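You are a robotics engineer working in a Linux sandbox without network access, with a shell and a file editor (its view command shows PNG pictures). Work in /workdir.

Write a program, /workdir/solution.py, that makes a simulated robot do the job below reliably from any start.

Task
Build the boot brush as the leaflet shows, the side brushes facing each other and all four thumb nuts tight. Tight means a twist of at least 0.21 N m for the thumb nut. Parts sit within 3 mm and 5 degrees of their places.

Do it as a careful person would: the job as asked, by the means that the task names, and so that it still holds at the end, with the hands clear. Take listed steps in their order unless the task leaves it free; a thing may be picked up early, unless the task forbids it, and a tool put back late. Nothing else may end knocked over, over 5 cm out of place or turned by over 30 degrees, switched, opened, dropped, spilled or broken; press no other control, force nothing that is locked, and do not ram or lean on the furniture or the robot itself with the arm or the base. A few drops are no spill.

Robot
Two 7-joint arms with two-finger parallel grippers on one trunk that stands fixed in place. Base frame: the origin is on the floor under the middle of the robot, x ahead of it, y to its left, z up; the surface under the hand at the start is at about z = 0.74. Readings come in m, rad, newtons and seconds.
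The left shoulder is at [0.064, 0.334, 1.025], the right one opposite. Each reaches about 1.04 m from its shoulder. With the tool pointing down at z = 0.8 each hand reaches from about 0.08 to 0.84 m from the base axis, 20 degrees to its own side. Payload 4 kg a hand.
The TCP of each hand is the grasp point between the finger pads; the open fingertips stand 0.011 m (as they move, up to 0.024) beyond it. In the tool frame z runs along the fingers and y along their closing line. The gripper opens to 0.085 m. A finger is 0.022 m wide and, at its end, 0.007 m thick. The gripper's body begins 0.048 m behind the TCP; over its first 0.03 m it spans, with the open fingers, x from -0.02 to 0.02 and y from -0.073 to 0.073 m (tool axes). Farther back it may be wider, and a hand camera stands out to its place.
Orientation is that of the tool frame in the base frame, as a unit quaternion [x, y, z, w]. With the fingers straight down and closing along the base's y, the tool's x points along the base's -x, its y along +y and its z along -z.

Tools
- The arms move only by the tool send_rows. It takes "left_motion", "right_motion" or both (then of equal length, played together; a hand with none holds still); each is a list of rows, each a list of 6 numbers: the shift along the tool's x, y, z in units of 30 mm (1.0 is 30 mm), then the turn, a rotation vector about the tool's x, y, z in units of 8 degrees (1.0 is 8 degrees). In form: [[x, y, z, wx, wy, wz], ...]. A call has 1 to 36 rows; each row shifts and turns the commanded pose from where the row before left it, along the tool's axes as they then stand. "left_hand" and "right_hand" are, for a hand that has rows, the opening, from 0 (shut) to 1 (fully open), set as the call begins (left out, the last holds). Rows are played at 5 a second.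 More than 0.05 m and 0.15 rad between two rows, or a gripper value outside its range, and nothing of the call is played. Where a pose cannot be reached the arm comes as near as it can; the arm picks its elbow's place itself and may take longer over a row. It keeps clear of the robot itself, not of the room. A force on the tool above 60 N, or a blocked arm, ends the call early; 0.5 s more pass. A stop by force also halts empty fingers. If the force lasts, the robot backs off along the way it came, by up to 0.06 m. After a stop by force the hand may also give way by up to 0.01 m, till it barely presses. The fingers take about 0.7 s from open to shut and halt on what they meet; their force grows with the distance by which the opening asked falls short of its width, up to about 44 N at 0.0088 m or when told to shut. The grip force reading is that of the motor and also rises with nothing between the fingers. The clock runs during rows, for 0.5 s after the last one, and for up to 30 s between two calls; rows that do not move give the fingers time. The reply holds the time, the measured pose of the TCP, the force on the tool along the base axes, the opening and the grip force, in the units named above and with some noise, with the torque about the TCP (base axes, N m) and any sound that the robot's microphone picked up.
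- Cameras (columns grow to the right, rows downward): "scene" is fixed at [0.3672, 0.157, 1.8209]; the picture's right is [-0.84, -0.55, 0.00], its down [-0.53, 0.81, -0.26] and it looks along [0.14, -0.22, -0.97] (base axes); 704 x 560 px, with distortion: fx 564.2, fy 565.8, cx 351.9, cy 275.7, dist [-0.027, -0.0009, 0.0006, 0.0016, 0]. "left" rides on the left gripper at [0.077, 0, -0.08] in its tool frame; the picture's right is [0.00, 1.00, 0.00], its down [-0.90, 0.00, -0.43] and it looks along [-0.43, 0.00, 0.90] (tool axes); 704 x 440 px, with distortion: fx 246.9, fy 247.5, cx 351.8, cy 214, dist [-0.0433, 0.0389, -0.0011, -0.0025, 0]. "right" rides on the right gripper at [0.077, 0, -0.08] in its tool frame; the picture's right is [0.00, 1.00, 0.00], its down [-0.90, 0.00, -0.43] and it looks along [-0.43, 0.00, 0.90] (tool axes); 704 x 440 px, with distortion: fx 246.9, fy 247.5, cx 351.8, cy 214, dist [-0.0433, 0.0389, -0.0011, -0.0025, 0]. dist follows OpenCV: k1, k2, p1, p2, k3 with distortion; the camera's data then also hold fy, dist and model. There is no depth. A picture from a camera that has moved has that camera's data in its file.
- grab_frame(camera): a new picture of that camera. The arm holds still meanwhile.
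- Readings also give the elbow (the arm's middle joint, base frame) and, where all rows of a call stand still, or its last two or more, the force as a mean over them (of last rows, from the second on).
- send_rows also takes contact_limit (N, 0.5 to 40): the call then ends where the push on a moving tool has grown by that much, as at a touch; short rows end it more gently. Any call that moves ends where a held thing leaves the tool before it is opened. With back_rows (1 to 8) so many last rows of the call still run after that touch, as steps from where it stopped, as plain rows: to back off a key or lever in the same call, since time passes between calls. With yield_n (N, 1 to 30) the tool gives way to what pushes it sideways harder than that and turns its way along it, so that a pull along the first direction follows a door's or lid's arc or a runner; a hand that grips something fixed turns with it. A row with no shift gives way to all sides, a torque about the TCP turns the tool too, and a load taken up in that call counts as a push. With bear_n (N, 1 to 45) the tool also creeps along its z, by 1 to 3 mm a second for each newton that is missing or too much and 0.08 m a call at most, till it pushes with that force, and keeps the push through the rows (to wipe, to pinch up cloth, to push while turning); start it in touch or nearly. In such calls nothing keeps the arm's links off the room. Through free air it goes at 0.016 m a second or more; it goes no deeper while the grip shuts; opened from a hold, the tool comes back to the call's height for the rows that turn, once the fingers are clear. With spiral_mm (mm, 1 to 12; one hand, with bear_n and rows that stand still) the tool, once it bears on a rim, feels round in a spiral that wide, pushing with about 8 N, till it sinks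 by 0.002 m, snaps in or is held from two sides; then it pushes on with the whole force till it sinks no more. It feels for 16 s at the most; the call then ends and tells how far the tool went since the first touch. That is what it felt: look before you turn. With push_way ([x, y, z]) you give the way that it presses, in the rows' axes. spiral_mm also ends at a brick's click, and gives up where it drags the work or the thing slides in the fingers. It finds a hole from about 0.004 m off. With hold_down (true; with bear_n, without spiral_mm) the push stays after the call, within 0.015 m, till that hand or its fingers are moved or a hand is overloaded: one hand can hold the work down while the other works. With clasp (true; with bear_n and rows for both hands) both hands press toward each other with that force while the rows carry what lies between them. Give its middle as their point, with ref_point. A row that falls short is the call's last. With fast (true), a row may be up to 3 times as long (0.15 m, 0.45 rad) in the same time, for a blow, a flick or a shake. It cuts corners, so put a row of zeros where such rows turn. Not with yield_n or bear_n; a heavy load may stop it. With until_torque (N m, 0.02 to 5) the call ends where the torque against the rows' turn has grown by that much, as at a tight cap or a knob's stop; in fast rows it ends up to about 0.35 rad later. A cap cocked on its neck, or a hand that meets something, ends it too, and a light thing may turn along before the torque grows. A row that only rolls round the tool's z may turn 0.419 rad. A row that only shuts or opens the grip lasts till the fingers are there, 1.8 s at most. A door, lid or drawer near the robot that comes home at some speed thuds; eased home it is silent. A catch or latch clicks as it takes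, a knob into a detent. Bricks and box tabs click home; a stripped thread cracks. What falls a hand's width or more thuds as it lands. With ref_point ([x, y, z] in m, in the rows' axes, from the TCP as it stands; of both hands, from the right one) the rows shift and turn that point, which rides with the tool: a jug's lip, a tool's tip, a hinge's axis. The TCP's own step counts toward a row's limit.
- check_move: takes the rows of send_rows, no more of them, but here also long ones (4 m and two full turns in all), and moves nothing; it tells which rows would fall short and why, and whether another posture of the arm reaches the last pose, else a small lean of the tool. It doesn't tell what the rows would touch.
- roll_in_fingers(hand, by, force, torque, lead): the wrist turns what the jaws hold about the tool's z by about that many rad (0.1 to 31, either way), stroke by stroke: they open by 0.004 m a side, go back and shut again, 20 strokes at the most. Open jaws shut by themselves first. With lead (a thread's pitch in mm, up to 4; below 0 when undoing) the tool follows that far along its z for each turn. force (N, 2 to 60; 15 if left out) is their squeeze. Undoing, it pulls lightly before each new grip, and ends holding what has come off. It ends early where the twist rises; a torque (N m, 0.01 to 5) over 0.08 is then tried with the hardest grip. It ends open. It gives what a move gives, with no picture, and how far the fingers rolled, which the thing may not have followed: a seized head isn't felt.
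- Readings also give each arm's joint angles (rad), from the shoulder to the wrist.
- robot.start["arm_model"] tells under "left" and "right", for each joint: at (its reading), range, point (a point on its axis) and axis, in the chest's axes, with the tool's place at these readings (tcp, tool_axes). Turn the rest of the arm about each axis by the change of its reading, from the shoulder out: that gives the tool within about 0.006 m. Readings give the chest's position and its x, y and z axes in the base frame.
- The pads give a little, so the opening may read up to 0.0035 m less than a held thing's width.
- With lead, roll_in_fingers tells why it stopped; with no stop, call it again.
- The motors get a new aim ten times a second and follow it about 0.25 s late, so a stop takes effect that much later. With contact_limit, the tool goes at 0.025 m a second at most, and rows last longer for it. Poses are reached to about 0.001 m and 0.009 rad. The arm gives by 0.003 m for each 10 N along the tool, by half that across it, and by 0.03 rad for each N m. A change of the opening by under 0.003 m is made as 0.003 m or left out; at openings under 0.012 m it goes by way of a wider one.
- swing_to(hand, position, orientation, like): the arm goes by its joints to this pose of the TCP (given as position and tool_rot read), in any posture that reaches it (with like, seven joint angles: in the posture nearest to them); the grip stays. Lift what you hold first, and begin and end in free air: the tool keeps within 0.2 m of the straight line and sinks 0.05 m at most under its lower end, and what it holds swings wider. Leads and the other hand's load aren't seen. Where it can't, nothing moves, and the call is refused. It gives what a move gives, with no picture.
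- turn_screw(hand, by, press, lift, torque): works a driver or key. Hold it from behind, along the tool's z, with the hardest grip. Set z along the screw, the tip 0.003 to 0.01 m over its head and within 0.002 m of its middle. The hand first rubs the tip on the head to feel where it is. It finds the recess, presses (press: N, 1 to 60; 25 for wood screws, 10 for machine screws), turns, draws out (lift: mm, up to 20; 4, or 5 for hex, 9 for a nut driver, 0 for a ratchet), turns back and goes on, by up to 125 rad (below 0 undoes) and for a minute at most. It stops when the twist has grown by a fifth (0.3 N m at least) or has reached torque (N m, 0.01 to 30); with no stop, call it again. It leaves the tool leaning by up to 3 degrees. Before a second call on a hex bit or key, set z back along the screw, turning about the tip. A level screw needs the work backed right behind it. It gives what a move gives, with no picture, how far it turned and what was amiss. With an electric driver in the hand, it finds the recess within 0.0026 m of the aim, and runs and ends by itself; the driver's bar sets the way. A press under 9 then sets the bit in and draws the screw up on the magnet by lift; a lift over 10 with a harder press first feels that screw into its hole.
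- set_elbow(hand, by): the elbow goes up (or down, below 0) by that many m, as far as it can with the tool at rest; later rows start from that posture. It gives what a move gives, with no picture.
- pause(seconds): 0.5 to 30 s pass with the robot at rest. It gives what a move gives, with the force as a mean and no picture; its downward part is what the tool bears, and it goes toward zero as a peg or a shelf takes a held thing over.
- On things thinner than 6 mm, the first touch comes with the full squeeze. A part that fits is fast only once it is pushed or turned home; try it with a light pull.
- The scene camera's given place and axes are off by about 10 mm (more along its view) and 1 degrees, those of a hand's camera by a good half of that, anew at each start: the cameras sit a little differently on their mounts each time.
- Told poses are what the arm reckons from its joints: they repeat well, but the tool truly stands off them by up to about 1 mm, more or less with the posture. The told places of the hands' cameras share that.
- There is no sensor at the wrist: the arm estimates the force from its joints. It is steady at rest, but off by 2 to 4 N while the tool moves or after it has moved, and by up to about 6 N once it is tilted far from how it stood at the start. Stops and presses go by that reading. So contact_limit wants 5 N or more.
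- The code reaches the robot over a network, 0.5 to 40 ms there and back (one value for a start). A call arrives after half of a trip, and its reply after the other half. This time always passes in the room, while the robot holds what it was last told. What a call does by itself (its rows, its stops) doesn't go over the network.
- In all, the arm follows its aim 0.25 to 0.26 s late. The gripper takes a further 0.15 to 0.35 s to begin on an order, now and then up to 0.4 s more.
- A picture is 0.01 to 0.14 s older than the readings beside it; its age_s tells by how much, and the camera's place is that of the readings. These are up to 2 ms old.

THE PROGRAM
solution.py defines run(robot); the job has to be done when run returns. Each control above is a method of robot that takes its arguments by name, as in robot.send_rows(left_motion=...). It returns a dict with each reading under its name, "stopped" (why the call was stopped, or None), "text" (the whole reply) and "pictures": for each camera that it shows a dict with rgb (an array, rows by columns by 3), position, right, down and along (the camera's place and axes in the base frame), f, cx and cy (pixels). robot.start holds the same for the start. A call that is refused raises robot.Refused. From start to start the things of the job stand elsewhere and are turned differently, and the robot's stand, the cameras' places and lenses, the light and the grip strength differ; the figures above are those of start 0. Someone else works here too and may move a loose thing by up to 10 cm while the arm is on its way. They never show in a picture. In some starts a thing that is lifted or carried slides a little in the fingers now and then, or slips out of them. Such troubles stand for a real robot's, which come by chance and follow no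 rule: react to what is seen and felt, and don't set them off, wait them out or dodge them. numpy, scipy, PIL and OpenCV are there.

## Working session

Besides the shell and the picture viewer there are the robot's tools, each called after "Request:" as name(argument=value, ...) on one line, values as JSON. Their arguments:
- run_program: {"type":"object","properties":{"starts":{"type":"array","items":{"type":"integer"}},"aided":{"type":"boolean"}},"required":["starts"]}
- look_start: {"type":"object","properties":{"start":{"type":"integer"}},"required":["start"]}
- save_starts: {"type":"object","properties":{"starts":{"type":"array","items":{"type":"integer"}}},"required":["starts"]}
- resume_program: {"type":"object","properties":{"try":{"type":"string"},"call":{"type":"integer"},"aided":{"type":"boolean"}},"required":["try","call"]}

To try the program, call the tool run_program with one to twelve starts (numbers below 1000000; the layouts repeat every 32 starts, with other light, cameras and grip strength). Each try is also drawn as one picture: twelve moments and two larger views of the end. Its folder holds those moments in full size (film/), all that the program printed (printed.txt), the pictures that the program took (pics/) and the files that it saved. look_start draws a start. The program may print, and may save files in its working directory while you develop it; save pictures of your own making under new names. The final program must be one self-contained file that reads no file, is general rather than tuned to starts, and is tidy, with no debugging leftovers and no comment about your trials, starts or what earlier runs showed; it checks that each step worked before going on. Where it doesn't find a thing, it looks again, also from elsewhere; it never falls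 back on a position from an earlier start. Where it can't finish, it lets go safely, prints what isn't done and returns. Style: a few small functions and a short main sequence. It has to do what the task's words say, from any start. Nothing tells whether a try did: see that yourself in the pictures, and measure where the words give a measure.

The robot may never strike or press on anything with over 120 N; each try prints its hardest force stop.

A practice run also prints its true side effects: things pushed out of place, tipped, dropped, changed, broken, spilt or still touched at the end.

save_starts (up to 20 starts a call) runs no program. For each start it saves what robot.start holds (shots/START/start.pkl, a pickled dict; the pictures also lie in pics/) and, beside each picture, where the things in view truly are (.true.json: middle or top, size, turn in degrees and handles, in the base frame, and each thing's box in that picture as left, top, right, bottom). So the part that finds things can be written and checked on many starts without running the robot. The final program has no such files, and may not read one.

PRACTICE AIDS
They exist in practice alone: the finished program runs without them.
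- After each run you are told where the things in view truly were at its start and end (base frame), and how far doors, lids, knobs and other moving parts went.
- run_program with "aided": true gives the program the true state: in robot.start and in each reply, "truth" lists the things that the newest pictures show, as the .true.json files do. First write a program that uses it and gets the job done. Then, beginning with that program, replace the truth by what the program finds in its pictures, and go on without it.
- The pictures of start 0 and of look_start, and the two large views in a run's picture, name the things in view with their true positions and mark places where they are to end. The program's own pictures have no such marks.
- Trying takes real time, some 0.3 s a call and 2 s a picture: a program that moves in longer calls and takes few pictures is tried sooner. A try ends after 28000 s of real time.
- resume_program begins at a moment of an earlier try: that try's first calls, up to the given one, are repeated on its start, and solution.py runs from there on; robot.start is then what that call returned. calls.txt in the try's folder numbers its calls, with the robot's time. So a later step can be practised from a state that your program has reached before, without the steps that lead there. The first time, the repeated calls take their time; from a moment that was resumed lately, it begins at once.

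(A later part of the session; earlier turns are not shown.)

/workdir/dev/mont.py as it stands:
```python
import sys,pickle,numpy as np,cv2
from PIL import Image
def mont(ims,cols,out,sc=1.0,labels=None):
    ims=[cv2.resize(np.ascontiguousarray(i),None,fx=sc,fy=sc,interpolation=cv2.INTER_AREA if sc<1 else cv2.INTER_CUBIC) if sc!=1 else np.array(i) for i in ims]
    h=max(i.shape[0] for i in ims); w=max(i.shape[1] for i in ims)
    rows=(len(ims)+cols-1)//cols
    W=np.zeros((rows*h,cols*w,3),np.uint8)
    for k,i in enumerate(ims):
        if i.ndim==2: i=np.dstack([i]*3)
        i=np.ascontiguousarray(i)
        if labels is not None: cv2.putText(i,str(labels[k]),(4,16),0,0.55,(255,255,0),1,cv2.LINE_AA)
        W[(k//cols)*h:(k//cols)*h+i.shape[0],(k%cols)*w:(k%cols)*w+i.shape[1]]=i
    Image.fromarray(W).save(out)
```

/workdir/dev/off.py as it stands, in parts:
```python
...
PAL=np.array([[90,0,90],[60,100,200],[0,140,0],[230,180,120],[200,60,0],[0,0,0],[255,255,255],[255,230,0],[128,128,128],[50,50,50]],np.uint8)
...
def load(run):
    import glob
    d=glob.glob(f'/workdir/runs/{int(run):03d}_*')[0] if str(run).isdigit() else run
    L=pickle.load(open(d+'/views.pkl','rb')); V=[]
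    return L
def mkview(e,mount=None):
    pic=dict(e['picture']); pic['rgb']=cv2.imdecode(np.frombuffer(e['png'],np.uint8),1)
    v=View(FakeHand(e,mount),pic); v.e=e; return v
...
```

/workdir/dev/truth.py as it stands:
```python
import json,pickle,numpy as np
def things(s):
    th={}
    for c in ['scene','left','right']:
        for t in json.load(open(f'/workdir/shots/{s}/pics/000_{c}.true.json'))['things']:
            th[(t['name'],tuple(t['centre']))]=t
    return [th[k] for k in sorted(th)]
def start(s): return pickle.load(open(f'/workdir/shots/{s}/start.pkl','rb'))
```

```bash
cd /workdir; ls runs/031_start330; sed -n 70,76p runs/031_start330/calls.txt | cut -c1-400; grep -n "press_home" runs/031_start330/log.txt | cut -c1-120; sed -n 150,215p runs/031_start330/log.txt | cut -c1-200
```

```text
calls.txt
film
film.png
log.txt
pics
printed.txt
solution.py
views.pkl
70 177.1 s send_rows
71 178.0 s send_rows
72 178.9 s send_rows
73 180.5 s send_rows
74 181.8 s pause
75 182.8 s send_rows
76 183.7 s send_rows
87:  press_home [v21 cpu0.0] False above 18.5 aside [0.17 0.22]
96:  press_home [v22 cpu0.0] False above 17.3 aside [-0.06 -0.11]
105:  press_home [v23 cpu0.0] False above 17.4 aside [ 0.44 -0.13]
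113:  press_home [v24 cpu0.0] False above 17.3 aside [-0.48  0.3 ]
120:  press_home [v25 cpu0.0] False above 18.0 aside [ 0.26 -0.14]
164:  press_home [v34 cpu0.0] True above -0.4 aside [ 0.39 -0.33]
213:  press_home [v45 cpu0.0] True above -1.4 aside [0.32 0.17]
296:  press_home [v60 cpu0.0] True above -0.3 aside [0.71 0.03]
322:  press_home [v65 cpu0.0] True above 0.3 aside [0.75 0.01]
532:  press_home [v125 cpu0.0] True above -0.4 aside [-0.41  0.29]
561:  press_home [v130 cpu0.0] True above 0.4 aside [0.1  0.06]
591:  press_home [v135 cpu0.0] True above -0.2 aside [-0.92  0.23]
634:  press_home [v144 cpu0.0] True above -0.1 aside [ 0.48 -0.13]
661:  press_home [v149 cpu0.0] True above 0.1 aside [-0.28  0.25]
802:  press_home [v174 cpu0.0] True above 0.1 aside [0.04 0.57]
829:  press_home [v179 cpu0.0] True above -0.6 aside [-0.62  0.19]
855:  press_home [v184 cpu0.0] True above -1.1 aside [-0.87  0.57]
947:  press_home [v199 cpu0.0] True above -0.1 aside [-0.48 -0.19]
1081:  press_home [v226 cpu0.0] True above 1.2 aside [ 0.18 -0.1 ]
  observe [v32 cpu0.3] 14
  seen_at [v32 cpu0.0] True sole brush edges 0.87 [-0.  0.  0.] [0. 0. 0.] true-est [ 0.46  1.12 -0.5 ] yaw -164.0 tilt 0
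  approach [v32 cpu1.1] left sole brush at [576.54 384.88 740.  ] h17.00 s0.00 lean 0/0 off [-0.    0.   26.78] w36+8 goal [599.43 115.52 753.7 ] h-179.78 s0.00 cost 0.02 true-est [ 0.46  1.12 -0.5 ] 
    #128 t269 l 2  p[577.1 384.9 817.2] w52.1 F[ 0.1 -1.1  0.8]     
    #129 t272 l 3 {'contact_limit': 10} p[575.8 384.9 766.2] w52.1 F[0.2 0.3 0.6]     
    #130 t274 l 5 {'left_hand': 0.0} p[575.9 385.  766.4] w36.0 F[0.1 0.7 1. ]     
    #131 t279 l 23  p[599.4 115.3 882.9] w36.0 F[-0.2 -0.6  0.4]     
  check_load [v33 cpu0.3] sole brush slid(tool axes) [-0.13  0.17  0.55] [-0.02  0.01  0.02] edges 0.85 true-est [ 0.14 -0.11  0.55] yaw -180.0 tilt 0
  refit_base [v33 cpu0.3] seat moved [-0.17 -0.15  0.06] [-0.06 -0.01  0.08] edges 0.9 0.9
    #133 t281 l 4  p[599.4 116.3 819.1] w36.0 F[-1.3 -0.4 -0.5]     
  check_load [v34 cpu0.4] sole brush slid(tool axes) [ 0.12  0.02 -0.33] [-0.01  0.01 -0.06] edges 0.82 true-est [ 0.06 -0.12  0.02] yaw -180.0 tilt 0
  refit_base [v34 cpu0.3] seat moved [-0.09  0.48  0.24] [-0.03  0.04 -0.  ] edges 0.81 0.8
    #135 t283 l 2  p[598.9 115.3 799.1] w36.0 F[-1.3  1.   0.1]     
    #136 t286 l 11 {'contact_limit': 16} p[599.6 115.6 780.2] w36.0 F[-1.  -0.4  1.1] STOP stopped in row 11 (left hand): the force on the tool changed    
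  press_home [v34 cpu0.0] True above -0.4 aside [ 0.39 -0.33]
    #138 t289 l 5 {'left_hand': 0.518} p[599.6 115.7 780.2] w43.9 F[-0.7 -0.8  0.4]     
    #139 t291 l 4  p[599.7 116.  881.7] w43.9 F[-1.  -0.3  0.2]     
  seen_at [v35 cpu0.0] True sole brush edges 0.78 [ 1.8   0.28 -0.15] [-0.24 -0.05  0.67] true-est [ 2.1   0.18 -0.29] yaw 180.0 tilt 0
== 0 sole brush (fitted)
== 1 sole brush
  choose_plan [v35 cpu0.1] left sole brush at [ 413.76 -241.01  740.  ] h149.28 s0.00 lean 0/0 off [-0.    0.   26.78] w36+8 goal [600.01  53.22 753.7 ] h-179.71 s0.00 cost 0.18
    #141 t295 l 15 {'left_hand': 1.0} p[ 413.7 -241.   880.6] w85.1 F[0.2 0.1 0.4]     
  observe [v36 cpu0.4] 12 GONE spacer [ 508.76 -287.98  740.  ] h0.00 s0.00 MOVED sole brush [-4.42 -2.72  0.  ] [0.   0.   0.62]
  seen_at [v36 cpu0.0] True sole brush edges 0.76 [-0.01  0.03  0.  ] [0.   0.   0.03] true-est [ 1.07 -0.05 -0.5 ] yaw 149.0 tilt 0
    #143 t298 l 5 {'left_hand': 0.612} p[ 413.8 -241.   880.8] w52.5 F[0.3 0.2 0.4]     
    #144 t299 l 3 {'left_hand': 0.612} p[ 419.3 -240.9  816.8] w52.5 F[-0.2  0.4  0.7]     
  observe [v37 cpu0.6] 12 GONE sole brush [ 418.93 -240.95  740.  ] h149.93 s0.00 NEW sole brush [ 404.08 -296.02  740.  ] h-29.17 s0.00
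  approach SETBACK the sole brush is not where it should be
  fit_part SETBACK the sole brush is not where it should be
Setback: the sole brush is not where it should be.
== recover
    #146 t301 l 3  p[ 418.  -240.7  881.5] w52.5 F[-0.7  0.4  0.5]     
    #147 t306 l 21 {'left_hand': 1.0} p[569.6  90.5 940.1] w85.1 F[-0.4 -0.7 -0.5]     
  place_base [v38 cpu0.7] True edges 0.88 [0.54 0.18 0.  ] [ 0.    0.   -0.05]
    #149 t313 l 25 {'left_hand': 1.0} p[ 500.2  299.2 1031.4] w85.1 F[-1.1  0.4  1.3]     
  observe [v39 cpu0.1] 12
    #151 t316 l 9 {'left_hand': 1.0} p[ 700.8  299.7 1029.7] w85.1 F[-2.6  0.3  0.7]     
  observe [v40 cpu0.2] 12
    #153 t319 l 12  p[ 479.5  529.5 1051.3] w85.1 F[-1.3  0.3  1.4]     
    #154 t322 r 10 {'right_hand': 1.0} p[ 500.4 -299.5 1029.6] w85.1 F[-0.2  0.6  0.4]     
  observe [v41 cpu0.4] 13 NEW spacer [ 508.65 -288.15  740.  ] h0.00 s0.00
== 1 sole brush
  choose_plan [v41 cpu0.1] left sole brush at [ 405.66 -295.38  740.  ] h-29.23 s0.00 lean 0/0 off [-0.    0.   26.78] w36+8 goal [599.78  53.76 753.7 ] h-179.76 s0.00 cost 0.40
    #156 t325 r 10  p[ 480.3 -530.8 1050.1] w85.1 F[-0.2  3.5 -0.3]     
    #157 t331 l 27 {'left_hand': 1.0} p[ 403.4 -288.8  882.2] w85.1 F[0.5 1.  1.1]     
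  observe [v42 cpu0.3] 12 GONE spacer [ 508.65 -288.15  740.  ] h0.00 s0.00
  seen_at [v42 cpu0.0] True sole brush edges 0.8 [-0.01  0.    0.  ] [0. 0. 0.] true-est [ 2.07 -0.13 -0.5 ] yaw 151.0 tilt 0
    #159 t334 l 5 {'left_hand': 0.612} p[ 403.1 -289.8  882.6] w52.5 F[0.3 1.5 1.2]     
    #160 t335 l 3 {'left_hand': 0.612} p[ 403.3 -295.7  816.4] w52.5 F[-1.  -0.7  0.2]     
  observe [v43 cpu0.4] 13 NEW spacer [ 508.1  -289.31  740.  ] h0.00 s0.00
  seen_at [v43 cpu0.0] True sole brush edges 0.77 [-0.    0.01  0.  ] [0. 0. 0.] true-est [ 2.   -0.87 -0.5 ] yaw 151.0 tilt 0
  approach [v43 cpu1.3] left sole brush at [ 403.   -296.13  740.  ] h-28.79 s0.00 lean 0/0 off [-0.    0.   26.78] w36+8 goal [599.78  53.76 753.7 ] h-179.76 s0.00 cost 0.39 true-est [ 2.   -0.87 -0.
    #162 t337 l 2  p[ 402.6 -296.9  816.7] w52.5 F[-0.3  0.   0.7]     
    #163 t339 l 3 {'contact_limit': 10} p[ 402.9 -296.3  766.4] w52.5 F[-1.  -0.6  0.9]     
    #164 t341 l 5 {'left_hand': 0.0} p[ 403.  -296.3  766.7] w36.0 F[-1.1 -0.4  0.3]     
    #165 t348 l 31  p[600.2  54.  882.6] w36.0 F[ 0.6 -0.5 -0.4]     
  check_load [v44 cpu0.4] sole brush slid(tool axes) [1.82 0.08 2.14] [-0.01  0.01 -0.06] edges 0.88 true-est [1.05 0.09 1.74] yaw -180.0 tilt 0
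  refit_base [v44 cpu0.4] seat moved [-0.12  0.06 -0.14] [-0.1   0.02 -0.02] edges 0.84 0.84
    #167 t350 l 4  p[598.2  53.5 820. ] w36.0 F[-0.1  0.2  0.5]     
  check_load [v45 cpu0.4] sole brush slid(tool axes) [ 0.02  0.07 -0.13] [-0.02  0.   -0.11] edges 0.9 true-est [ 0.03 -0.34  2.21] yaw -180.0 tilt 0
  refit_base [v45 cpu0.3] seat moved [ 0.04  0.28 -0.21] [-0.06 -0.04  0.07] edges 0.86 0.85
    #169 t352 l 2  p[598.4  53.9 800.7] w36.0 F[-1.4  1.3 -1.4]     
    #170 t355 l 11 {'contact_limit': 16} p[598.4  53.4 780.8] w36.0 F[-1.5  1.2  2.7] STOP stopped in row 11 (left hand): the force on the tool changed    
  press_home [v45 cpu0.0] True above -1.4 aside [0.32 0.17]
    #172 t359 l 5 {'left_hand': 0.518} p[598.4  53.4 780.8] w43.9 F[-0.5  0.7  1. ]     
    #173 t360 l 4  p[599.   53.1 881.2] w43.9 F[-1.7  0.1  0.2]     
```

```bash
cd /workdir; sed -n 330,530p runs/031_start330/log.txt | grep -v "^    #" | cut -c1-230 | head -90
```

```text
  observe [v67 cpu0.2] 9 GONE spacer [384.63  -2.4  740.  ] h0.00 s0.00 GONE spacer [423.18 -64.43 740.  ] h0.00 s0.00
  approach SETBACK the spacer is not where it should be
  fit_part SETBACK the spacer is not where it should be
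Setback: the spacer is not where it should be.
== recover
  place_base [v68 cpu0.7] True edges 0.78 [ 0.11 -0.28  0.  ] [0.   0.   0.11]
  observe [v69 cpu0.1] 9
  observe [v70 cpu0.2] 9
  observe [v71 cpu0.4] 10 NEW spacer [422.79 -61.54 740.  ] h0.00 s0.00
  observe [v72 cpu0.4] 10
  observe [v73 cpu0.3] 9 GONE spacer [422.79 -61.54 740.  ] h0.00 s0.00
  observe [v74 cpu0.3] 9
  observe [v75 cpu0.3] 11 NEW spacer [384.32  -2.81 740.  ] h0.00 s0.00 NEW spacer [422.31 -61.97 740.  ] h0.00 s0.00
== 4 spacer
  choose_plan [v75 cpu0.4] left spacer at [384.32  -2.81 740.  ] h0.00 s0.00 lean 0/0 off [-0.    0.   46.97] w22+8 goal [700.02  49.43 753.7 ] h135.25 s0.00 cost 0.29
  observe [v76 cpu0.2] 9 GONE spacer [384.32  -2.81 740.  ] h0.00 s0.00 GONE spacer [422.31 -61.97 740.  ] h0.00 s0.00
  approach SETBACK the spacer is not where it should be
  fit_part SETBACK the spacer is not where it should be
Setback: the spacer is not where it should be.
== recover
  place_base [v77 cpu0.7] True edges 0.77 [-0.02  0.14  0.  ] [0.   0.   0.03]
  observe [v78 cpu0.2] 9
  observe [v79 cpu0.2] 9
  observe [v80 cpu0.4] 10 NEW spacer [422.68 -61.72 740.  ] h0.00 s0.00
  observe [v81 cpu0.3] 10
  observe [v82 cpu0.3] 9 GONE spacer [422.68 -61.72 740.  ] h0.00 s0.00
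  observe [v83 cpu0.3] 9
  observe [v84 cpu0.3] 11 NEW spacer [384.66  -2.8  740.  ] h0.00 s0.00 NEW spacer [422.94 -62.32 740.  ] h0.00 s0.00
== 4 spacer
  choose_plan [v84 cpu0.4] left spacer at [384.66  -2.8  740.  ] h0.00 s0.00 lean 0/0 off [-0.    0.   46.97] w22+8 goal [699.91  49.46 753.7 ] h135.27 s0.00 cost 0.29
  observe [v85 cpu0.2] 9 GONE spacer [384.66  -2.8  740.  ] h0.00 s0.00 GONE spacer [422.94 -62.32 740.  ] h0.00 s0.00
  approach SETBACK the spacer is not where it should be
  fit_part SETBACK the spacer is not where it should be
Setback: the spacer is not where it should be.
== recover
  place_base [v86 cpu0.7] True edges 0.77 [-0.31 -0.02  0.  ] [ 0.    0.   -0.03]
  observe [v87 cpu0.1] 9
  observe [v88 cpu0.2] 9
  observe [v89 cpu0.3] 10 NEW spacer [422.41 -61.66 740.  ] h0.00 s0.00
  observe [v90 cpu0.3] 10
  observe [v91 cpu0.4] 9 GONE spacer [422.41 -61.66 740.  ] h0.00 s0.00
  observe [v92 cpu0.3] 9
  observe [v93 cpu0.3] 11 NEW spacer [384.46  -2.83 740.  ] h0.00 s0.00 NEW spacer [422.55 -62.43 740.  ] h0.00 s0.00
== 4 spacer
  choose_plan [v93 cpu0.5] left spacer at [384.46  -2.83 740.  ] h0.00 s0.00 lean 0/0 off [-0.    0.   46.97] w22+8 goal [699.89  49.09 753.7 ] h105.24 s0.00 cost 0.32
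  observe [v94 cpu0.2] 9 GONE spacer [384.46  -2.83 740.  ] h0.00 s0.00 GONE spacer [422.55 -62.43 740.  ] h0.00 s0.00
  approach SETBACK the spacer is not where it should be
  fit_part SETBACK the spacer is not where it should be
Setback: the spacer is not where it should be.
== recover
  place_base [v95 cpu0.8] True edges 0.76 [0.2  0.05 0.  ] [0. 0. 0.]
  observe [v96 cpu0.2] 9
  observe [v97 cpu0.2] 9
  observe [v98 cpu0.4] 9
  observe [v99 cpu0.4] 9
  observe [v100 cpu0.3] 9
  observe [v101 cpu0.2] 9
  observe [v102 cpu0.3] 11 NEW spacer [384.89  -3.   740.  ] h0.00 s0.00 NEW spacer [422.85 -62.35 740.  ] h0.00 s0.00
== 4 spacer
  choose_plan [v102 cpu0.5] left spacer at [384.89  -3.   740.  ] h0.00 s0.00 lean 0/0 off [-0.    0.   46.97] w22+8 goal [699.84  49.29 753.7 ] h90.24 s0.00 cost 0.34
  observe [v103 cpu0.2] 9 GONE spacer [384.89  -3.   740.  ] h0.00 s0.00 GONE spacer [422.85 -62.35 740.  ] h0.00 s0.00
  approach SETBACK the spacer is not where it should be
  fit_part SETBACK the spacer is not where it should be
Setback: the spacer is not where it should be.
== recover
  place_base [v104 cpu0.7] True edges 0.76 [0.16 0.24 0.  ] [ 0.    0.   -0.02]
  observe [v105 cpu0.2] 9
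  observe [v106 cpu0.2] 9
  observe [v107 cpu0.4] 10 NEW spacer [422.55 -61.61 740.  ] h0.00 s0.00
  observe [v108 cpu0.4] 10
  observe [v109 cpu0.3] 9 GONE spacer [422.55 -61.61 740.  ] h0.00 s0.00
  observe [v110 cpu0.2] 9
  observe [v111 cpu0.3] 11 NEW spacer [384.39  -3.   740.  ] h0.00 s0.00 NEW spacer [422.53 -62.31 740.  ] h0.00 s0.00
== 4 spacer
  choose_plan [v111 cpu0.4] left spacer at [384.39  -3.   740.  ] h0.00 s0.00 lean 0/0 off [-0.    0.   46.97] w22+8 goal [699.58  49.41 753.7 ] h135.22 s0.00 cost 0.29
  observe [v112 cpu0.2] 9 GONE spacer [384.39  -3.   740.  ] h0.00 s0.00 GONE spacer [422.53 -62.31 740.  ] h0.00 s0.00
  approach SETBACK the spacer is not where it should be
  fit_part SETBACK the spacer is not where it should be
Setback: the spacer is not where it should be.
== recover
  place_base [v113 cpu0.6] True edges 0.77 [-0.12 -0.37  0.  ] [0.   0.   0.02]
  observe [v114 cpu0.2] 9
  observe [v115 cpu0.2] 9
  observe [v116 cpu0.4] 11 NEW spacer [384.45  -1.62 740.  ] h0.00 s0.00 NEW spacer [422.82 -61.25 740.  ] h0.00 s0.00
== 4 spacer
  choose_plan [v116 cpu0.4] left spacer at [384.45  -1.62 740.  ] h0.00 s0.00 lean 0/0 off [-0.    0.   46.97] w22+8 goal [699.97  49.32 753.7 ] h135.24 s0.00 cost 0.29
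  observe [v117 cpu0.2] 9 GONE spacer [384.45  -1.62 740.  ] h0.00 s0.00 GONE spacer [422.82 -61.25 740.  ] h0.00 s0.00
  approach SETBACK the spacer is not where it should be
  fit_part SETBACK the spacer is not where it should be
Setback: the spacer is not where it should be.
```

```bash
cd /workdir; cat dev/src/30_vision.py
```

```text
# ---------------------------------------------------------------- vision

CAMERA = pose((0.077, 0, -0.08), (0, -25.5 * DEG, 0)) @ spin(np.pi / 2)
ON_TABLE = np.array([10 * MM, 10 * MM, 0, 0, 0, 10 * DEG])
BASE_ROUGH = np.array([2.5 * MM, 2.5 * MM, 1 * MM, 0.1 * DEG, 0.1 * DEG, 1 * DEG])
BASE_FINE = np.array([1 * MM, 1 * MM, 0.7 * MM, 0.1 * DEG, 0.1 * DEG, 0.3 * DEG])
STEPS = np.diag([6 * MM] * 3 + [8 * DEG] * 3)


def agreement_table():
    """How well each seen colour (column) speaks for a shape's colour (row)."""
    table = np.full((HOLE + 1, HOLE + 1), -1.0)
    np.fill_diagonal(table, 1)
    for drawn, seen, value in [(BLACK, WOOD, 0.5), (BLACK, WHITE, 0), (BLACK, BLUE, -0.4), (BLACK, RUST, 0),
                               (RUST, WOOD, 0.2), (RUST, BLACK, 0.5), (RUST, BLUE, -0.4), (RUST, WHITE, 0),
                               (WOOD, WHITE, 0.2), (WOOD, RUST, 0), (WOOD, BLACK, -0.3), (WOOD, BRASS, -0.3),
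                               (GREEN, BLACK, 0.3), (GREEN, WHITE, 0), (BRASS, BLACK, 0), (BRASS, WOOD, 0.6), (BRASS, WHITE, 0.4), (BRASS, GREEN, 0),
                               (BRASS, RUST, 0), (WHITE, WOOD, -0.3), (STEEL, WHITE, 1), (STEEL, BLUE, -0.2)]:
        table[drawn, seen] = value
    table[HOLE] = 0.5
    table[HOLE, [BLUE, GREEN]] = 0
    table[:, UNSEEN] = table[UNSEEN] = 0
    return table


AGREEMENT = agreement_table()


def colours_of(rgb):
    """Names each pixel's colour. The blue table is the reference for light and colour cast; beyond it, all is UNSEEN."""
    logs = np.log(cv2.GaussianBlur(rgb.astype(np.float32), (0, 0), 0.7) + 8)
    red, green, blue = logs.transpose(2, 0, 1)
    tones = np.dstack([red - blue, green - (red + blue) / 2, logs.mean(2)])
    lit = tones[tones[..., 2] > np.percentile(tones[..., 2], 45)]
    table = np.median(lit[lit[:, 0] < np.percentile(lit[:, 0], 4) + 0.1], axis=0)
    warm, greenish, light = (tones - table).transpose(2, 0, 1)
    rules = [((light < -1.35) & (warm < 1), BLACK),
             ((warm > 0.4) & (greenish > 0.06 + 0.08 * warm) & (warm + light / 4 > 0.4), BRASS),
             ((warm < 0.5) & (greenish > 0.05) & (light < 0), GREEN),
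             (warm < 0.15, BLUE), ((light < -0.95) & (warm < 0.9), BLACK),
             (warm + 2 * np.maximum(greenish, 0) < 0.48, WHITE), (warm < 1, WOOD)]
    colours = np.select(*zip(*rules), RUST).astype(np.uint8)
    return colours * outline_of(cv2.erode(np.isin(colours, (BLUE, GREEN)).astype(np.uint8), np.ones((9, 9))), 9)


def outline_of(mask, pen=1):
    """The mask's convex hull, filled."""
    hull = np.zeros(mask.shape, np.uint8)
    if mask.any():
        cv2.fillConvexPoly(hull, cv2.convexHull(cv2.findNonZero(mask.astype(np.uint8))), 1)
    return cv2.dilate(hull, np.ones((pen, pen)))


class View:
    """A hand camera's picture, with the tool's pose as it was taken."""

    def __init__(self, hand, picture):
        self.hand, self.rgb = hand, picture["rgb"].astype(np.float32)
        self.focal = np.array([picture["f"], picture["fy"]])
        self.centre = np.array([picture["cx"], picture["cy"]])
        self.lens = np.array(picture["dist"], float)
        axes = Rotation.from_matrix(np.c_[picture["right"], picture["down"], picture["along"]])
        self.tool = pose(hand.pose[:3, 3], axes.as_rotvec()) @ pose(turn=-turn_of(CAMERA))
        self.colours = colours_of(picture["rgb"])
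        self.fingers = fingers(hand.width)

    @property
    def camera(self):
        return self.tool @ self.hand.mount

    @property
    def load(self):
        return carried(self.tool, [self.hand.load] if self.hand.load else [])

    def distort(self, flat):
        k1, k2, p1, p2, k3 = self.lens
        x, y = flat.T
        r = np.minimum(x * x + y * y, 2.5)
        gain = 1 + r * (k1 + r * (k2 + r * k3))
        return np.c_[x * gain + 2 * p1 * x * y + p2 * (r + 2 * x * x), y * gain + 2 * p2 * x * y + p1 * (r + 2 * y * y)]

    def pixels(self, local):
        """The pixels of points that are given in the camera's frame."""
        flat = np.clip(local[:, :2] / np.maximum(local[:, 2:], 5 * MM), -8, 8)
        return self.distort(flat) * self.focal + self.centre

    def project(self, points):
        return self.pixels(apply(inv(self.camera), points))

    def on_level(self, pixels, z):
        """Where the rays of these pixels meet the height z."""
        seen = (np.asarray(pixels, float) - self.centre) / self.focal
        flat = seen.copy()
        for _ in range(15):
            flat += 0.7 * (seen - self.distort(flat))
        rays = np.c_[flat, np.ones(len(flat))] @ self.camera[:3, :3].T
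        eye = self.camera[:3, 3]
        return eye + rays * ((z - eye[2]) / np.minimum(rays[:, 2:], -0.05))

    def draw(self, solids, frame):
        """The solids' colours as the camera would see them, and the window of the picture that they lie in."""
        local = apply(inv(self.camera) @ frame, np.concatenate([solid.corners for solid in solids]))
        pixels, ranges = self.pixels(local), norm(local, axis=1)
        limits = self.colours.shape[::-1]
        low = np.clip(pixels.min(0) - 6, 0, np.subtract(limits, 1)).astype(int)
        high = np.clip(pixels.max(0) + 7, low + 1, limits).astype(int)
        drawing = np.zeros((high - low)[::-1], np.uint8)
        ends = np.cumsum([len(solid.corners) for solid in solids])
        spans = [(slice(end - len(solid.corners), end), solid.colour) for end, solid in zip(ends, solids) if solid.colour]
        for span, colour in sorted(spans, key=lambda item: -ranges[item[0]].max()):
            cv2.fillConvexPoly(drawing, cv2.convexHull(((pixels[span] - low) * 16).astype(np.int32)), colour, shift=4)
        return drawing, (slice(low[1], high[1]), slice(low[0], high[0]))

    def without(self, things=(), margin=2):
        """The picture's colours, with the fingers and these things made UNSEEN."""
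        cover = np.zeros_like(self.colours)
        for solids, frame in [(self.fingers, self.tool)] + [(thing.kind.solids, thing.pose) for thing in things]:
            drawing, window = self.draw(solids, frame)
            cover[window] |= drawing
        return np.where(cv2.dilate(cover, np.ones((2 * margin + 1,) * 2, np.uint8)) > 0, UNSEEN, self.colours)


def climb(score, frame, steps, pivot, rounds):
    """Moves the frame, by ever smaller multiples of the steps, to where the score is highest. Gives both."""
    best, offset = score(frame), np.zeros(6)
    for scale in 0.5 ** np.arange(rounds):
        for _ in range(6):
            before = best
            for step, sign in product(steps, (scale, -scale)):
                value = score(nudged(frame, offset + sign * step, pivot))
                if value > best:
                    best, offset = value, offset + sign * step
            if best == before:
                break
    return nudged(frame, offset, pivot), best


def match_colours(view, colours, kind, frame, steps, pivot, rounds=4):
    """Moves the shape to where its colours agree best with the picture."""
    def score(trial):
        drawing, window = view.draw(kind.solids, trial)
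        return AGREEMENT[drawing, colours[window]].sum() * norm(apply(trial, kind.middle) - view.camera[:3, 3]) ** 1.5

    return climb(score, frame, steps, pivot, rounds)


def likeness(view, colours, kind, frame):
    """The shape's agreement with the picture (up to 1), the share of it that is seen, and the share of ground round it."""
    drawing, window = view.draw(kind.solids, frame)
    seen = colours[window]
    inside = (drawing > 0) & (seen != UNSEEN)
    near, far = (cv2.dilate(drawing, np.ones((size, size), np.uint8)) > 0 for size in (5, 11))
    ring = seen[far & ~near & (seen != UNSEEN)]
    whole = cv2.contourArea(cv2.convexHull(view.project(apply(frame, kind.corners)).astype(np.float32)))
    return (AGREEMENT[drawing, seen].sum() / max(inside.sum(), 1), inside.sum() / max(whole, 1),
            np.isin(ring, (BLUE, GREEN)).sum() / max(len(ring), 1))


def edges_in_sight(view, kind, frame, others):
    """The samples of the shape's edges that show in the picture, their pixels and their outward directions there."""
    eye = apply(inv(frame), view.camera[:3, 3])
    edges = kind.edges
    facing = [((eye - edges[:, :3]) * edges[:, k:k + 3]).sum(1) > 0 for k in (6, 9)]
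    shows = (facing[0] != facing[1]) | (facing[0] & (edges[:, 13] > 0))
    edges = edges[np.where(np.isin(edges[:, 12], (HOLE, UNSEEN)), facing[1], shows)]
    for solids, place in [(kind.solids, frame), (view.fingers, view.tool)] + [(o.kind.solids, o.pose) for o in others]:
        into = inv(place) @ frame
        for solid in solids:
            if solid.colour not in (HOLE, UNSEEN) and len(edges):
                edges = edges[~solid.hides(apply(into, edges[:, :3]), apply(into, eye))]
    pixels = view.project(apply(frame, edges[:, :3]))
    along = unit(view.project(apply(frame, edges[:, :3] + 0.2 * MM * edges[:, 3:6])) - pixels)
    inside = ((pixels > 8) & (pixels < np.subtract(view.colours.shape[::-1], 9))).all(1)
    return edges[inside], pixels[inside], (along[:, ::-1] * (1, -1))[inside]


def seek_edges(view, pixels, normals, reach):
    """How far off, along its normal, the picture's edge lies from each pixel, and how clear that edge is."""
    offsets = np.arange(-reach - 2, reach + 2.01, 0.25)
    profile = 0
    for aside in (-0.8, 0, 0.8):
        spots = (pixels + aside * normals[:, ::-1] * (1, -1))[:, None] + offsets[:, None] * normals[:, None]
        profile = profile + cv2.remap(view.rgb, spots.astype(np.float32), None, cv2.INTER_CUBIC) / 3
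    slope, offsets = norm(profile[:, 4:] - profile[:, :-4], axis=2), offsets[2:-2]
    peaks = (slope >= np.roll(slope, 1, 1)) & (slope >= np.roll(slope, -1, 1)) & (abs(offsets) <= reach)
    merit = np.where(peaks, np.sqrt(slope) * np.exp(-0.7 * (offsets / reach) ** 2), 0)
    best = merit.argmax(1)
    strength = np.where(merit.max(1) > 0, slope[np.arange(len(best)), best], 0)
    weights = np.maximum(slope - 0.7 * strength[:, None], 0) * (abs(offsets - offsets[best, None]) <= 1.25)
    return weights @ offsets / np.maximum(weights.sum(1), 1e-9), np.clip((strength - 3) / 12, 0, 1)


def edge_pairs(view, kind, frame, others, reach):
    """Points on the shape's edges, the pixels where they are found, the normals there, and weights."""
    edges, pixels, normals = edges_in_sight(view, kind, frame, others)
    offsets, weights = seek_edges(view, pixels, normals, reach) if len(edges) else (np.zeros(0), np.zeros(0))
    return edges[:, :3], pixels + offsets[:, None] * normals, normals, weights


def solve(misses, weights, guess, spread, tolerance):
    """Robust least squares over the pixel misses; the spread says how far each unknown may be from zero."""
    free = np.flatnonzero(spread)
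    for _ in range(4):
        miss = misses(guess)
        slopes = np.array([(misses(guess + 1e-5 * np.eye(len(guess))[k]) - miss) / 1e-5 for k in free])
        trust = weights / (1 + (miss / tolerance) ** 2) ** 2
        prior = 1 / spread[free] ** 2
        guess = guess.copy()
        guess[free] -= np.linalg.solve((slopes * trust) @ slopes.T + np.diag(prior),
                                       (slopes * trust) @ miss + prior * guess[free])
    return guess


def edge_misses(views, pairs, frame):
    """By how many pixels the shape's edges, in this pose, miss those that were found."""
    return np.concatenate([((view.project(apply(frame, points)) - found) * normals).sum(1)
                           for view, (points, found, normals, _) in zip(views, pairs)])


def fit_edges(views, kind, frame, spread, pivot=None, others=(), reaches=(4, 2.5, 1.5)):
    """Fits the shape's edges to the pictures. Gives its pose and the share of its edges that are found in place."""
    pivot = pose(frame[:3, 3]) if pivot is None else pivot
    step = np.zeros(6)

    def misses(trial):
        return edge_misses(views, pairs, nudged(frame, trial, pivot))

    for reach in reaches:
        pairs = [edge_pairs(view, kind, nudged(frame, step, pivot), others, reach) for view in views]
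        weights = np.concatenate([pair[3] for pair in pairs])
        if len(weights) < 8:
            return frame, 0.0
        step = solve(misses, weights, step, spread, 0.6 * reach)
    return nudged(frame, step, pivot), np.mean((abs(misses(step)) < 0.8) & (weights > 0.2))


def best_shift(view, kind, frame, shifts, others=()):
    """The shape's pose after that one of the shifts which lays most of its edges on the picture's, best on the ground's."""
    edges, _, normals = edges_in_sight(view, kind, frame, others)
    ground = np.isin(view.colours, (BLUE, GREEN)).astype(np.float32)

    def cover(shift):
        local = apply(inv(view.camera) @ pose(shift) @ frame, edges[:, :3])
        pixels = view.pixels(local)
        offsets, clarity = seek_edges(view, pixels, normals, 1.5)
        sides = cv2.remap(ground, np.float32([pixels - 3 * normals, pixels + 3 * normals]), None, cv2.INTER_LINEAR)
        return ((clarity * np.exp(-offsets ** 2) + 0.5 * abs(sides[0] - sides[1]) - 0.5) / local[:, 2]).sum()

    return pose(max(shifts, key=cover)) @ frame if len(edges) else frame


def bar_slide(view, frame):
    """How far the mud bar, seen edge on, lies along itself from this pose: where the strip on its edge ends, and its chamfer."""
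    way = np.sign(view.tool[:3, 0] @ frame[:3, 0])
    shifts = np.arange(-13, 12, 0.2)

    def steps(x, z):
        spots = [view.project(apply(frame, [np.multiply((way * (x + shift), y, z), MM) for shift in shifts]))
                 for y in (-0.6, -0.3, 0, 0.3, 0.6)]
        strip = np.median(cv2.remap(view.rgb, np.float32(spots), None, cv2.INTER_LINEAR), axis=0)
        return np.sqrt(norm(strip[4:] - strip[:-4], axis=1))

    end, chamfer = steps(68.3, 54), steps(70, 52)
    return way * shifts[10 + np.argmax((end + 0.7 * chamfer)[8:] - np.maximum.accumulate(end)[:-8])] * MM


def table_steps(kind):
    return STEPS[[0, 1, 5] if kind.period else [0, 1]]


def blobs(view, colours, kind, z):
    """The middles, at height z, of the patches that may be of this kind: by its own colour first, then by like ones."""
    metres = (view.camera[2, 3] - z) / view.focal[0]
    gap = np.ones((1 + 2 * int(3 * MM / metres),) * 2, np.uint8)
    found = []
    for least in (1, 0.4):
        mask = cv2.morphologyEx((AGREEMENT[kind.colour, colours] >= least).astype(np.uint8), cv2.MORPH_CLOSE, gap)
        for outline in cv2.findContours(cv2.morphologyEx(mask, cv2.MORPH_OPEN, gap), cv2.RETR_EXTERNAL, cv2.CHAIN_APPROX_SIMPLE)[0]:
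            moments = cv2.moments(view.on_level(outline[:, 0], z)[:, None, :2].astype(np.float32))
            if 0.2 < moments["m00"] / np.prod(kind.size[:2]) < 12:
                middle = np.array([moments["m10"], moments["m01"]]) / moments["m00"]
                if all(norm(middle - other) > 8 * MM for other in found):
                    found.append(middle)
    return found


def match_any(view, colours, kind, frames):
    """The best match of the shape's colours, starting from each of these poses on the table."""
    def matched(frame, rounds):
        return match_colours(view, colours, kind, frame, table_steps(kind), pose(apply(frame, kind.middle)), rounds)

    best = sorted((matched(frame, 1) for frame in frames), key=lambda trial: -trial[1])[:2]
    return max((matched(frame, 4) for frame, _ in best), key=lambda trial: trial[1])[0]


def all_headings(kind):
    return np.arange(0, kind.period or 0.1, 20 * DEG)


@dataclass
class Sighting:
    pose: np.ndarray
    edges: float    # the share of its edges that are found in place
    colour: float
    seen: float
    ground: float

    @property
    def sure(self):
        return min(self.edges, self.seen) > 0.5 and self.colour > 0.3 and self.edges + self.colour + self.ground > 2.05


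def sight(view, kind, middle, headings, others, known=()):
    """The best fit of a thing that rests on the table near this place, or near a pose in which it is known."""
    colours, sightings = view.without(others), []
    matches = [match_any(view, colours, kind, [kind.resting(middle, angle, roll) for angle in headings]) for roll in kind.rolls]
    for frame in [*known, *matches]:
        frame, edges = fit_edges([view], kind, frame, ON_TABLE * (1, 1, 1, 1, 1, kind.period > 0), others=others)
        sightings.append(Sighting(frame, edges, *likeness(view, colours, kind, frame)))
    return max(sightings, key=lambda sighting: sighting.edges + sighting.colour)


def fit_nearby(view, shape, frame, shifts, pivot, others):
    """The best of the edge fits that start from the base's pose, shifted these ways."""
    return max((fit_edges([view], shape, pose((x, y, 0)) @ frame, BASE_ROUGH, pivot, others, (5, 3, 1.5)) for x, y in shifts),
               key=lambda fit: fit[1])


def fit_base(view, colours, shape, middle, lift):
    """The best fit of the base near this place and this far over the table. Its pins and posts tell which way it lies."""
    rough = match_any(view, colours, shape, [raised(shape.resting(middle, angle), lift) for angle in all_headings(shape)])
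    pivot = pose(apply(rough, shape.middle))
    loose = np.array([10 * MM, 10 * MM, 6 * MM, 0.7 * DEG, 0.7 * DEG, 5 * DEG])
    fits = []
    for angle, steps in product(np.arange(4) * np.pi / 2, (STEPS[[0, 1, 5]], STEPS[[0, 1, 2, 5]])):
        frame = match_colours(view, colours, shape, pivot @ spin(angle) @ inv(pivot) @ rough, steps, pivot)[0]
        fits.append(fit_edges([view], shape, frame, loose, reaches=(6, 4, 2.5, 1.5)))
    return max(fits, key=lambda fit: fit[1])


def find_base(view, shape=BASE, hints=()):
    """The base's pose in one picture, or None. To a camera that is not calibrated it may seem too high or too low."""
    colours = view.without(margin=12)
    best, most = None, 0.65
    for lift in np.array([0, 12, -12, 24, -24]) * MM:
        for middle in [*hints, *blobs(view, colours, shape, TABLE + PLATE * MM + lift)]:
            frame, edges = fit_base(view, colours, shape, middle, lift)
            if edges > most:
                best, most = frame, edges
        if most > 0.75:
            break
    return best


def fit_mount(views, bases):
    """The camera's true place on the hand, the base's pose and the miss in pixels, from a first fit in each view."""
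    base = levelled(bases[0], TABLE)
    spread = np.r_[[8 * MM] * 3, [0.7 * DEG] * 3, 30 * MM, 30 * MM, 0, 0, 0, 5 * DEG]
    step, told = np.zeros(12), views[0].hand.mount

    def misses(trial):
        mount, frame = told @ pose(trial[:3], trial[3:6]), base @ pose(trial[6:9], trial[9:])
        return np.concatenate([((view.pixels(apply(inv(view.tool @ mount) @ frame, points)) - found) * normals).sum(1)
                               for view, (points, found, normals, _) in zip(views, pairs)])

    pairs = [edge_pairs(view, BASE, frame, (), 1.5) for view, frame in zip(views, bases)]
    for tolerance in (30, 5, 1.5, 1):
        step = solve(misses, np.concatenate([pair[3] for pair in pairs]), step, spread, tolerance)
    return told @ pose(step[:3], step[3:6]), base @ pose(step[6:9], step[9:]), np.median(abs(misses(step)))
```

```bash
cd /workdir/dev; cat off.py | head -60; cat > t71.py <<'E'
from t65 import *
d='/workdir/runs/031_start330'
L=pickle.load(open(d+'/views.pkl','rb'))
ims=[]
for k in (76,26,42):
    v=mkview(L[k]); ims.append(np.hstack([PAL[v.colours],v.rgb.astype(np.uint8)]))
cv2.imwrite('/tmp/a.png',np.vstack(ims)[...,::-1])
E
python3 t71.py
```

```text
import sys,pickle,time; sys.path.insert(0,'/workdir/dev')
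import numpy as np, cv2
from sol import *
import sol
from mont import mont
from truth import things as true_things, start
np.set_printoptions(precision=4, suppress=True, linewidth=200)
class Rob:
    def __init__(s,st): s.start=st
def overlay(view,things,sc=2,others=True,gr=False,win=None):
    im=cv2.resize(view.rgb.astype(np.uint8),None,fx=sc,fy=sc,interpolation=cv2.INTER_CUBIC)
    if gr:
        cs=cv2.findContours(cv2.resize((view.without(margin=0)==0).astype(np.uint8),None,fx=sc,fy=sc,interpolation=cv2.INTER_NEAREST),cv2.RETR_LIST,cv2.CHAIN_APPROX_NONE)[0]; cv2.drawContours(im,cs,-1,(255,255,0),1)
    for t in things:
        e,p,n=edges_in_sight(view,t.kind,t.pose,[o for o in things if o is not t] if others else [])
        for q in p: cv2.circle(im,tuple((((q+.5)*sc-.5)*16).astype(int)),12 if sc<4 else 20,(255,0,0),-1,cv2.LINE_AA,4)
    if win is not None:
        c,r=win; x,y=((np.array(c)+.5)*sc).astype(int); r=np.broadcast_to(r,2)
        im=cv2.warpAffine(im,np.float32([[1,0,r[0]-x],[0,1,r[1]-y]]),(int(2*r[0]),int(2*r[1])))
    return im
PAL=np.array([[90,0,90],[60,100,200],[0,140,0],[230,180,120],[200,60,0],[0,0,0],[255,255,255],[255,230,0],[128,128,128],[50,50,50]],np.uint8)
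class FakeHand(Hand):
    def __init__(s,e,mount=None):
        s.side=e['side']; s.reading=e['reading']; s.mount=e['mount'] if mount is None else mount; s.sign=1 if s.side=='left' else -1
        s.shoulder=np.array([0.064,0.334*s.sign,1.025]); s.load=None
def load(run):
    import glob
    d=glob.glob(f'/workdir/runs/{int(run):03d}_*')[0] if str(run).isdigit() else run
    L=pickle.load(open(d+'/views.pkl','rb')); V=[]
    return L
def mkview(e,mount=None):
    pic=dict(e['picture']); pic['rgb']=cv2.imdecode(np.frombuffer(e['png'],np.uint8),1)
    v=View(FakeHand(e,mount),pic); v.e=e; return v
def mm(x): return np.round(np.asarray(x) * 1000, 2)
def show(T): return f"{mm(T[:3,3])} h{np.degrees(heading(T)):.2f} s{np.degrees(slant(T)):.2f}"
def delta(A, B):
    D = inv(A) @ B
    return f"{mm(D[:3,3])} {np.round(np.degrees(turn_of(D)),2)}"
KINDS={'boot brush base':BASE,'sole brush':SOLE,'mud bar':BAR,'post spacer':SPACER,'side brush':SIDE,'thumb nut':NUT,'bar block':BLOCK}
def from_truth(t):
    k=KINDS[t['name']]; yaw=np.radians(t['yaw']+{BASE:90,SIDE:-90,BLOCK:90}.get(k,0)); f=spin(yaw)
    f[:2,3]=np.array(t['centre'][:2])-apply(f,k.middle)[:2]; f[2,3]=t['foot_top_z'][0]-(.008 if k is BAR else 0); return Thing(k,k.resting(np.array(t['centre']),yaw,-6) if k is SIDE and t['tilt']==6 else f)
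def layout(s):
    th=[from_truth(t) for t in true_things(s) if t['name'] in KINDS and t['name']!='bar block']
    th+=[Thing(BLOCK,t.pose) for t in th if t.kind is BAR]
    return th
BYNAME={k.name:k for k in (BASE,SOLE,BAR,BLOCK,SPACER,SIDE,NUT)}
import glob
def views_of(d):
    L=pickle.load(open(d+'/views.pkl','rb')); M={e['side']:e['final_mount'] for e in L if 'final_mount' in e}
    return [mkview(e,M.get(e['side'])) for e in L]
def survey_dirs(): return sorted(glob.glob('/workdir/runs/019*')+glob.glob('/workdir/runs/020*'))
def racked(s):
    th=layout(s%32)
    return [Thing(RACK,t.pose) if t.kind is BLOCK else t for t in th if t.kind is not BAR]
def err(kind,a,b):
    d=norm((apply(a,kind.middle)-apply(b,kind.middle))[:2])*1000
    r=abs(wrap((heading(a)-heading(b))*2*np.pi/kind.period))*kind.period/2/np.pi/DEG if kind.period else 0
    return d,r
def view_of(d,k):
```

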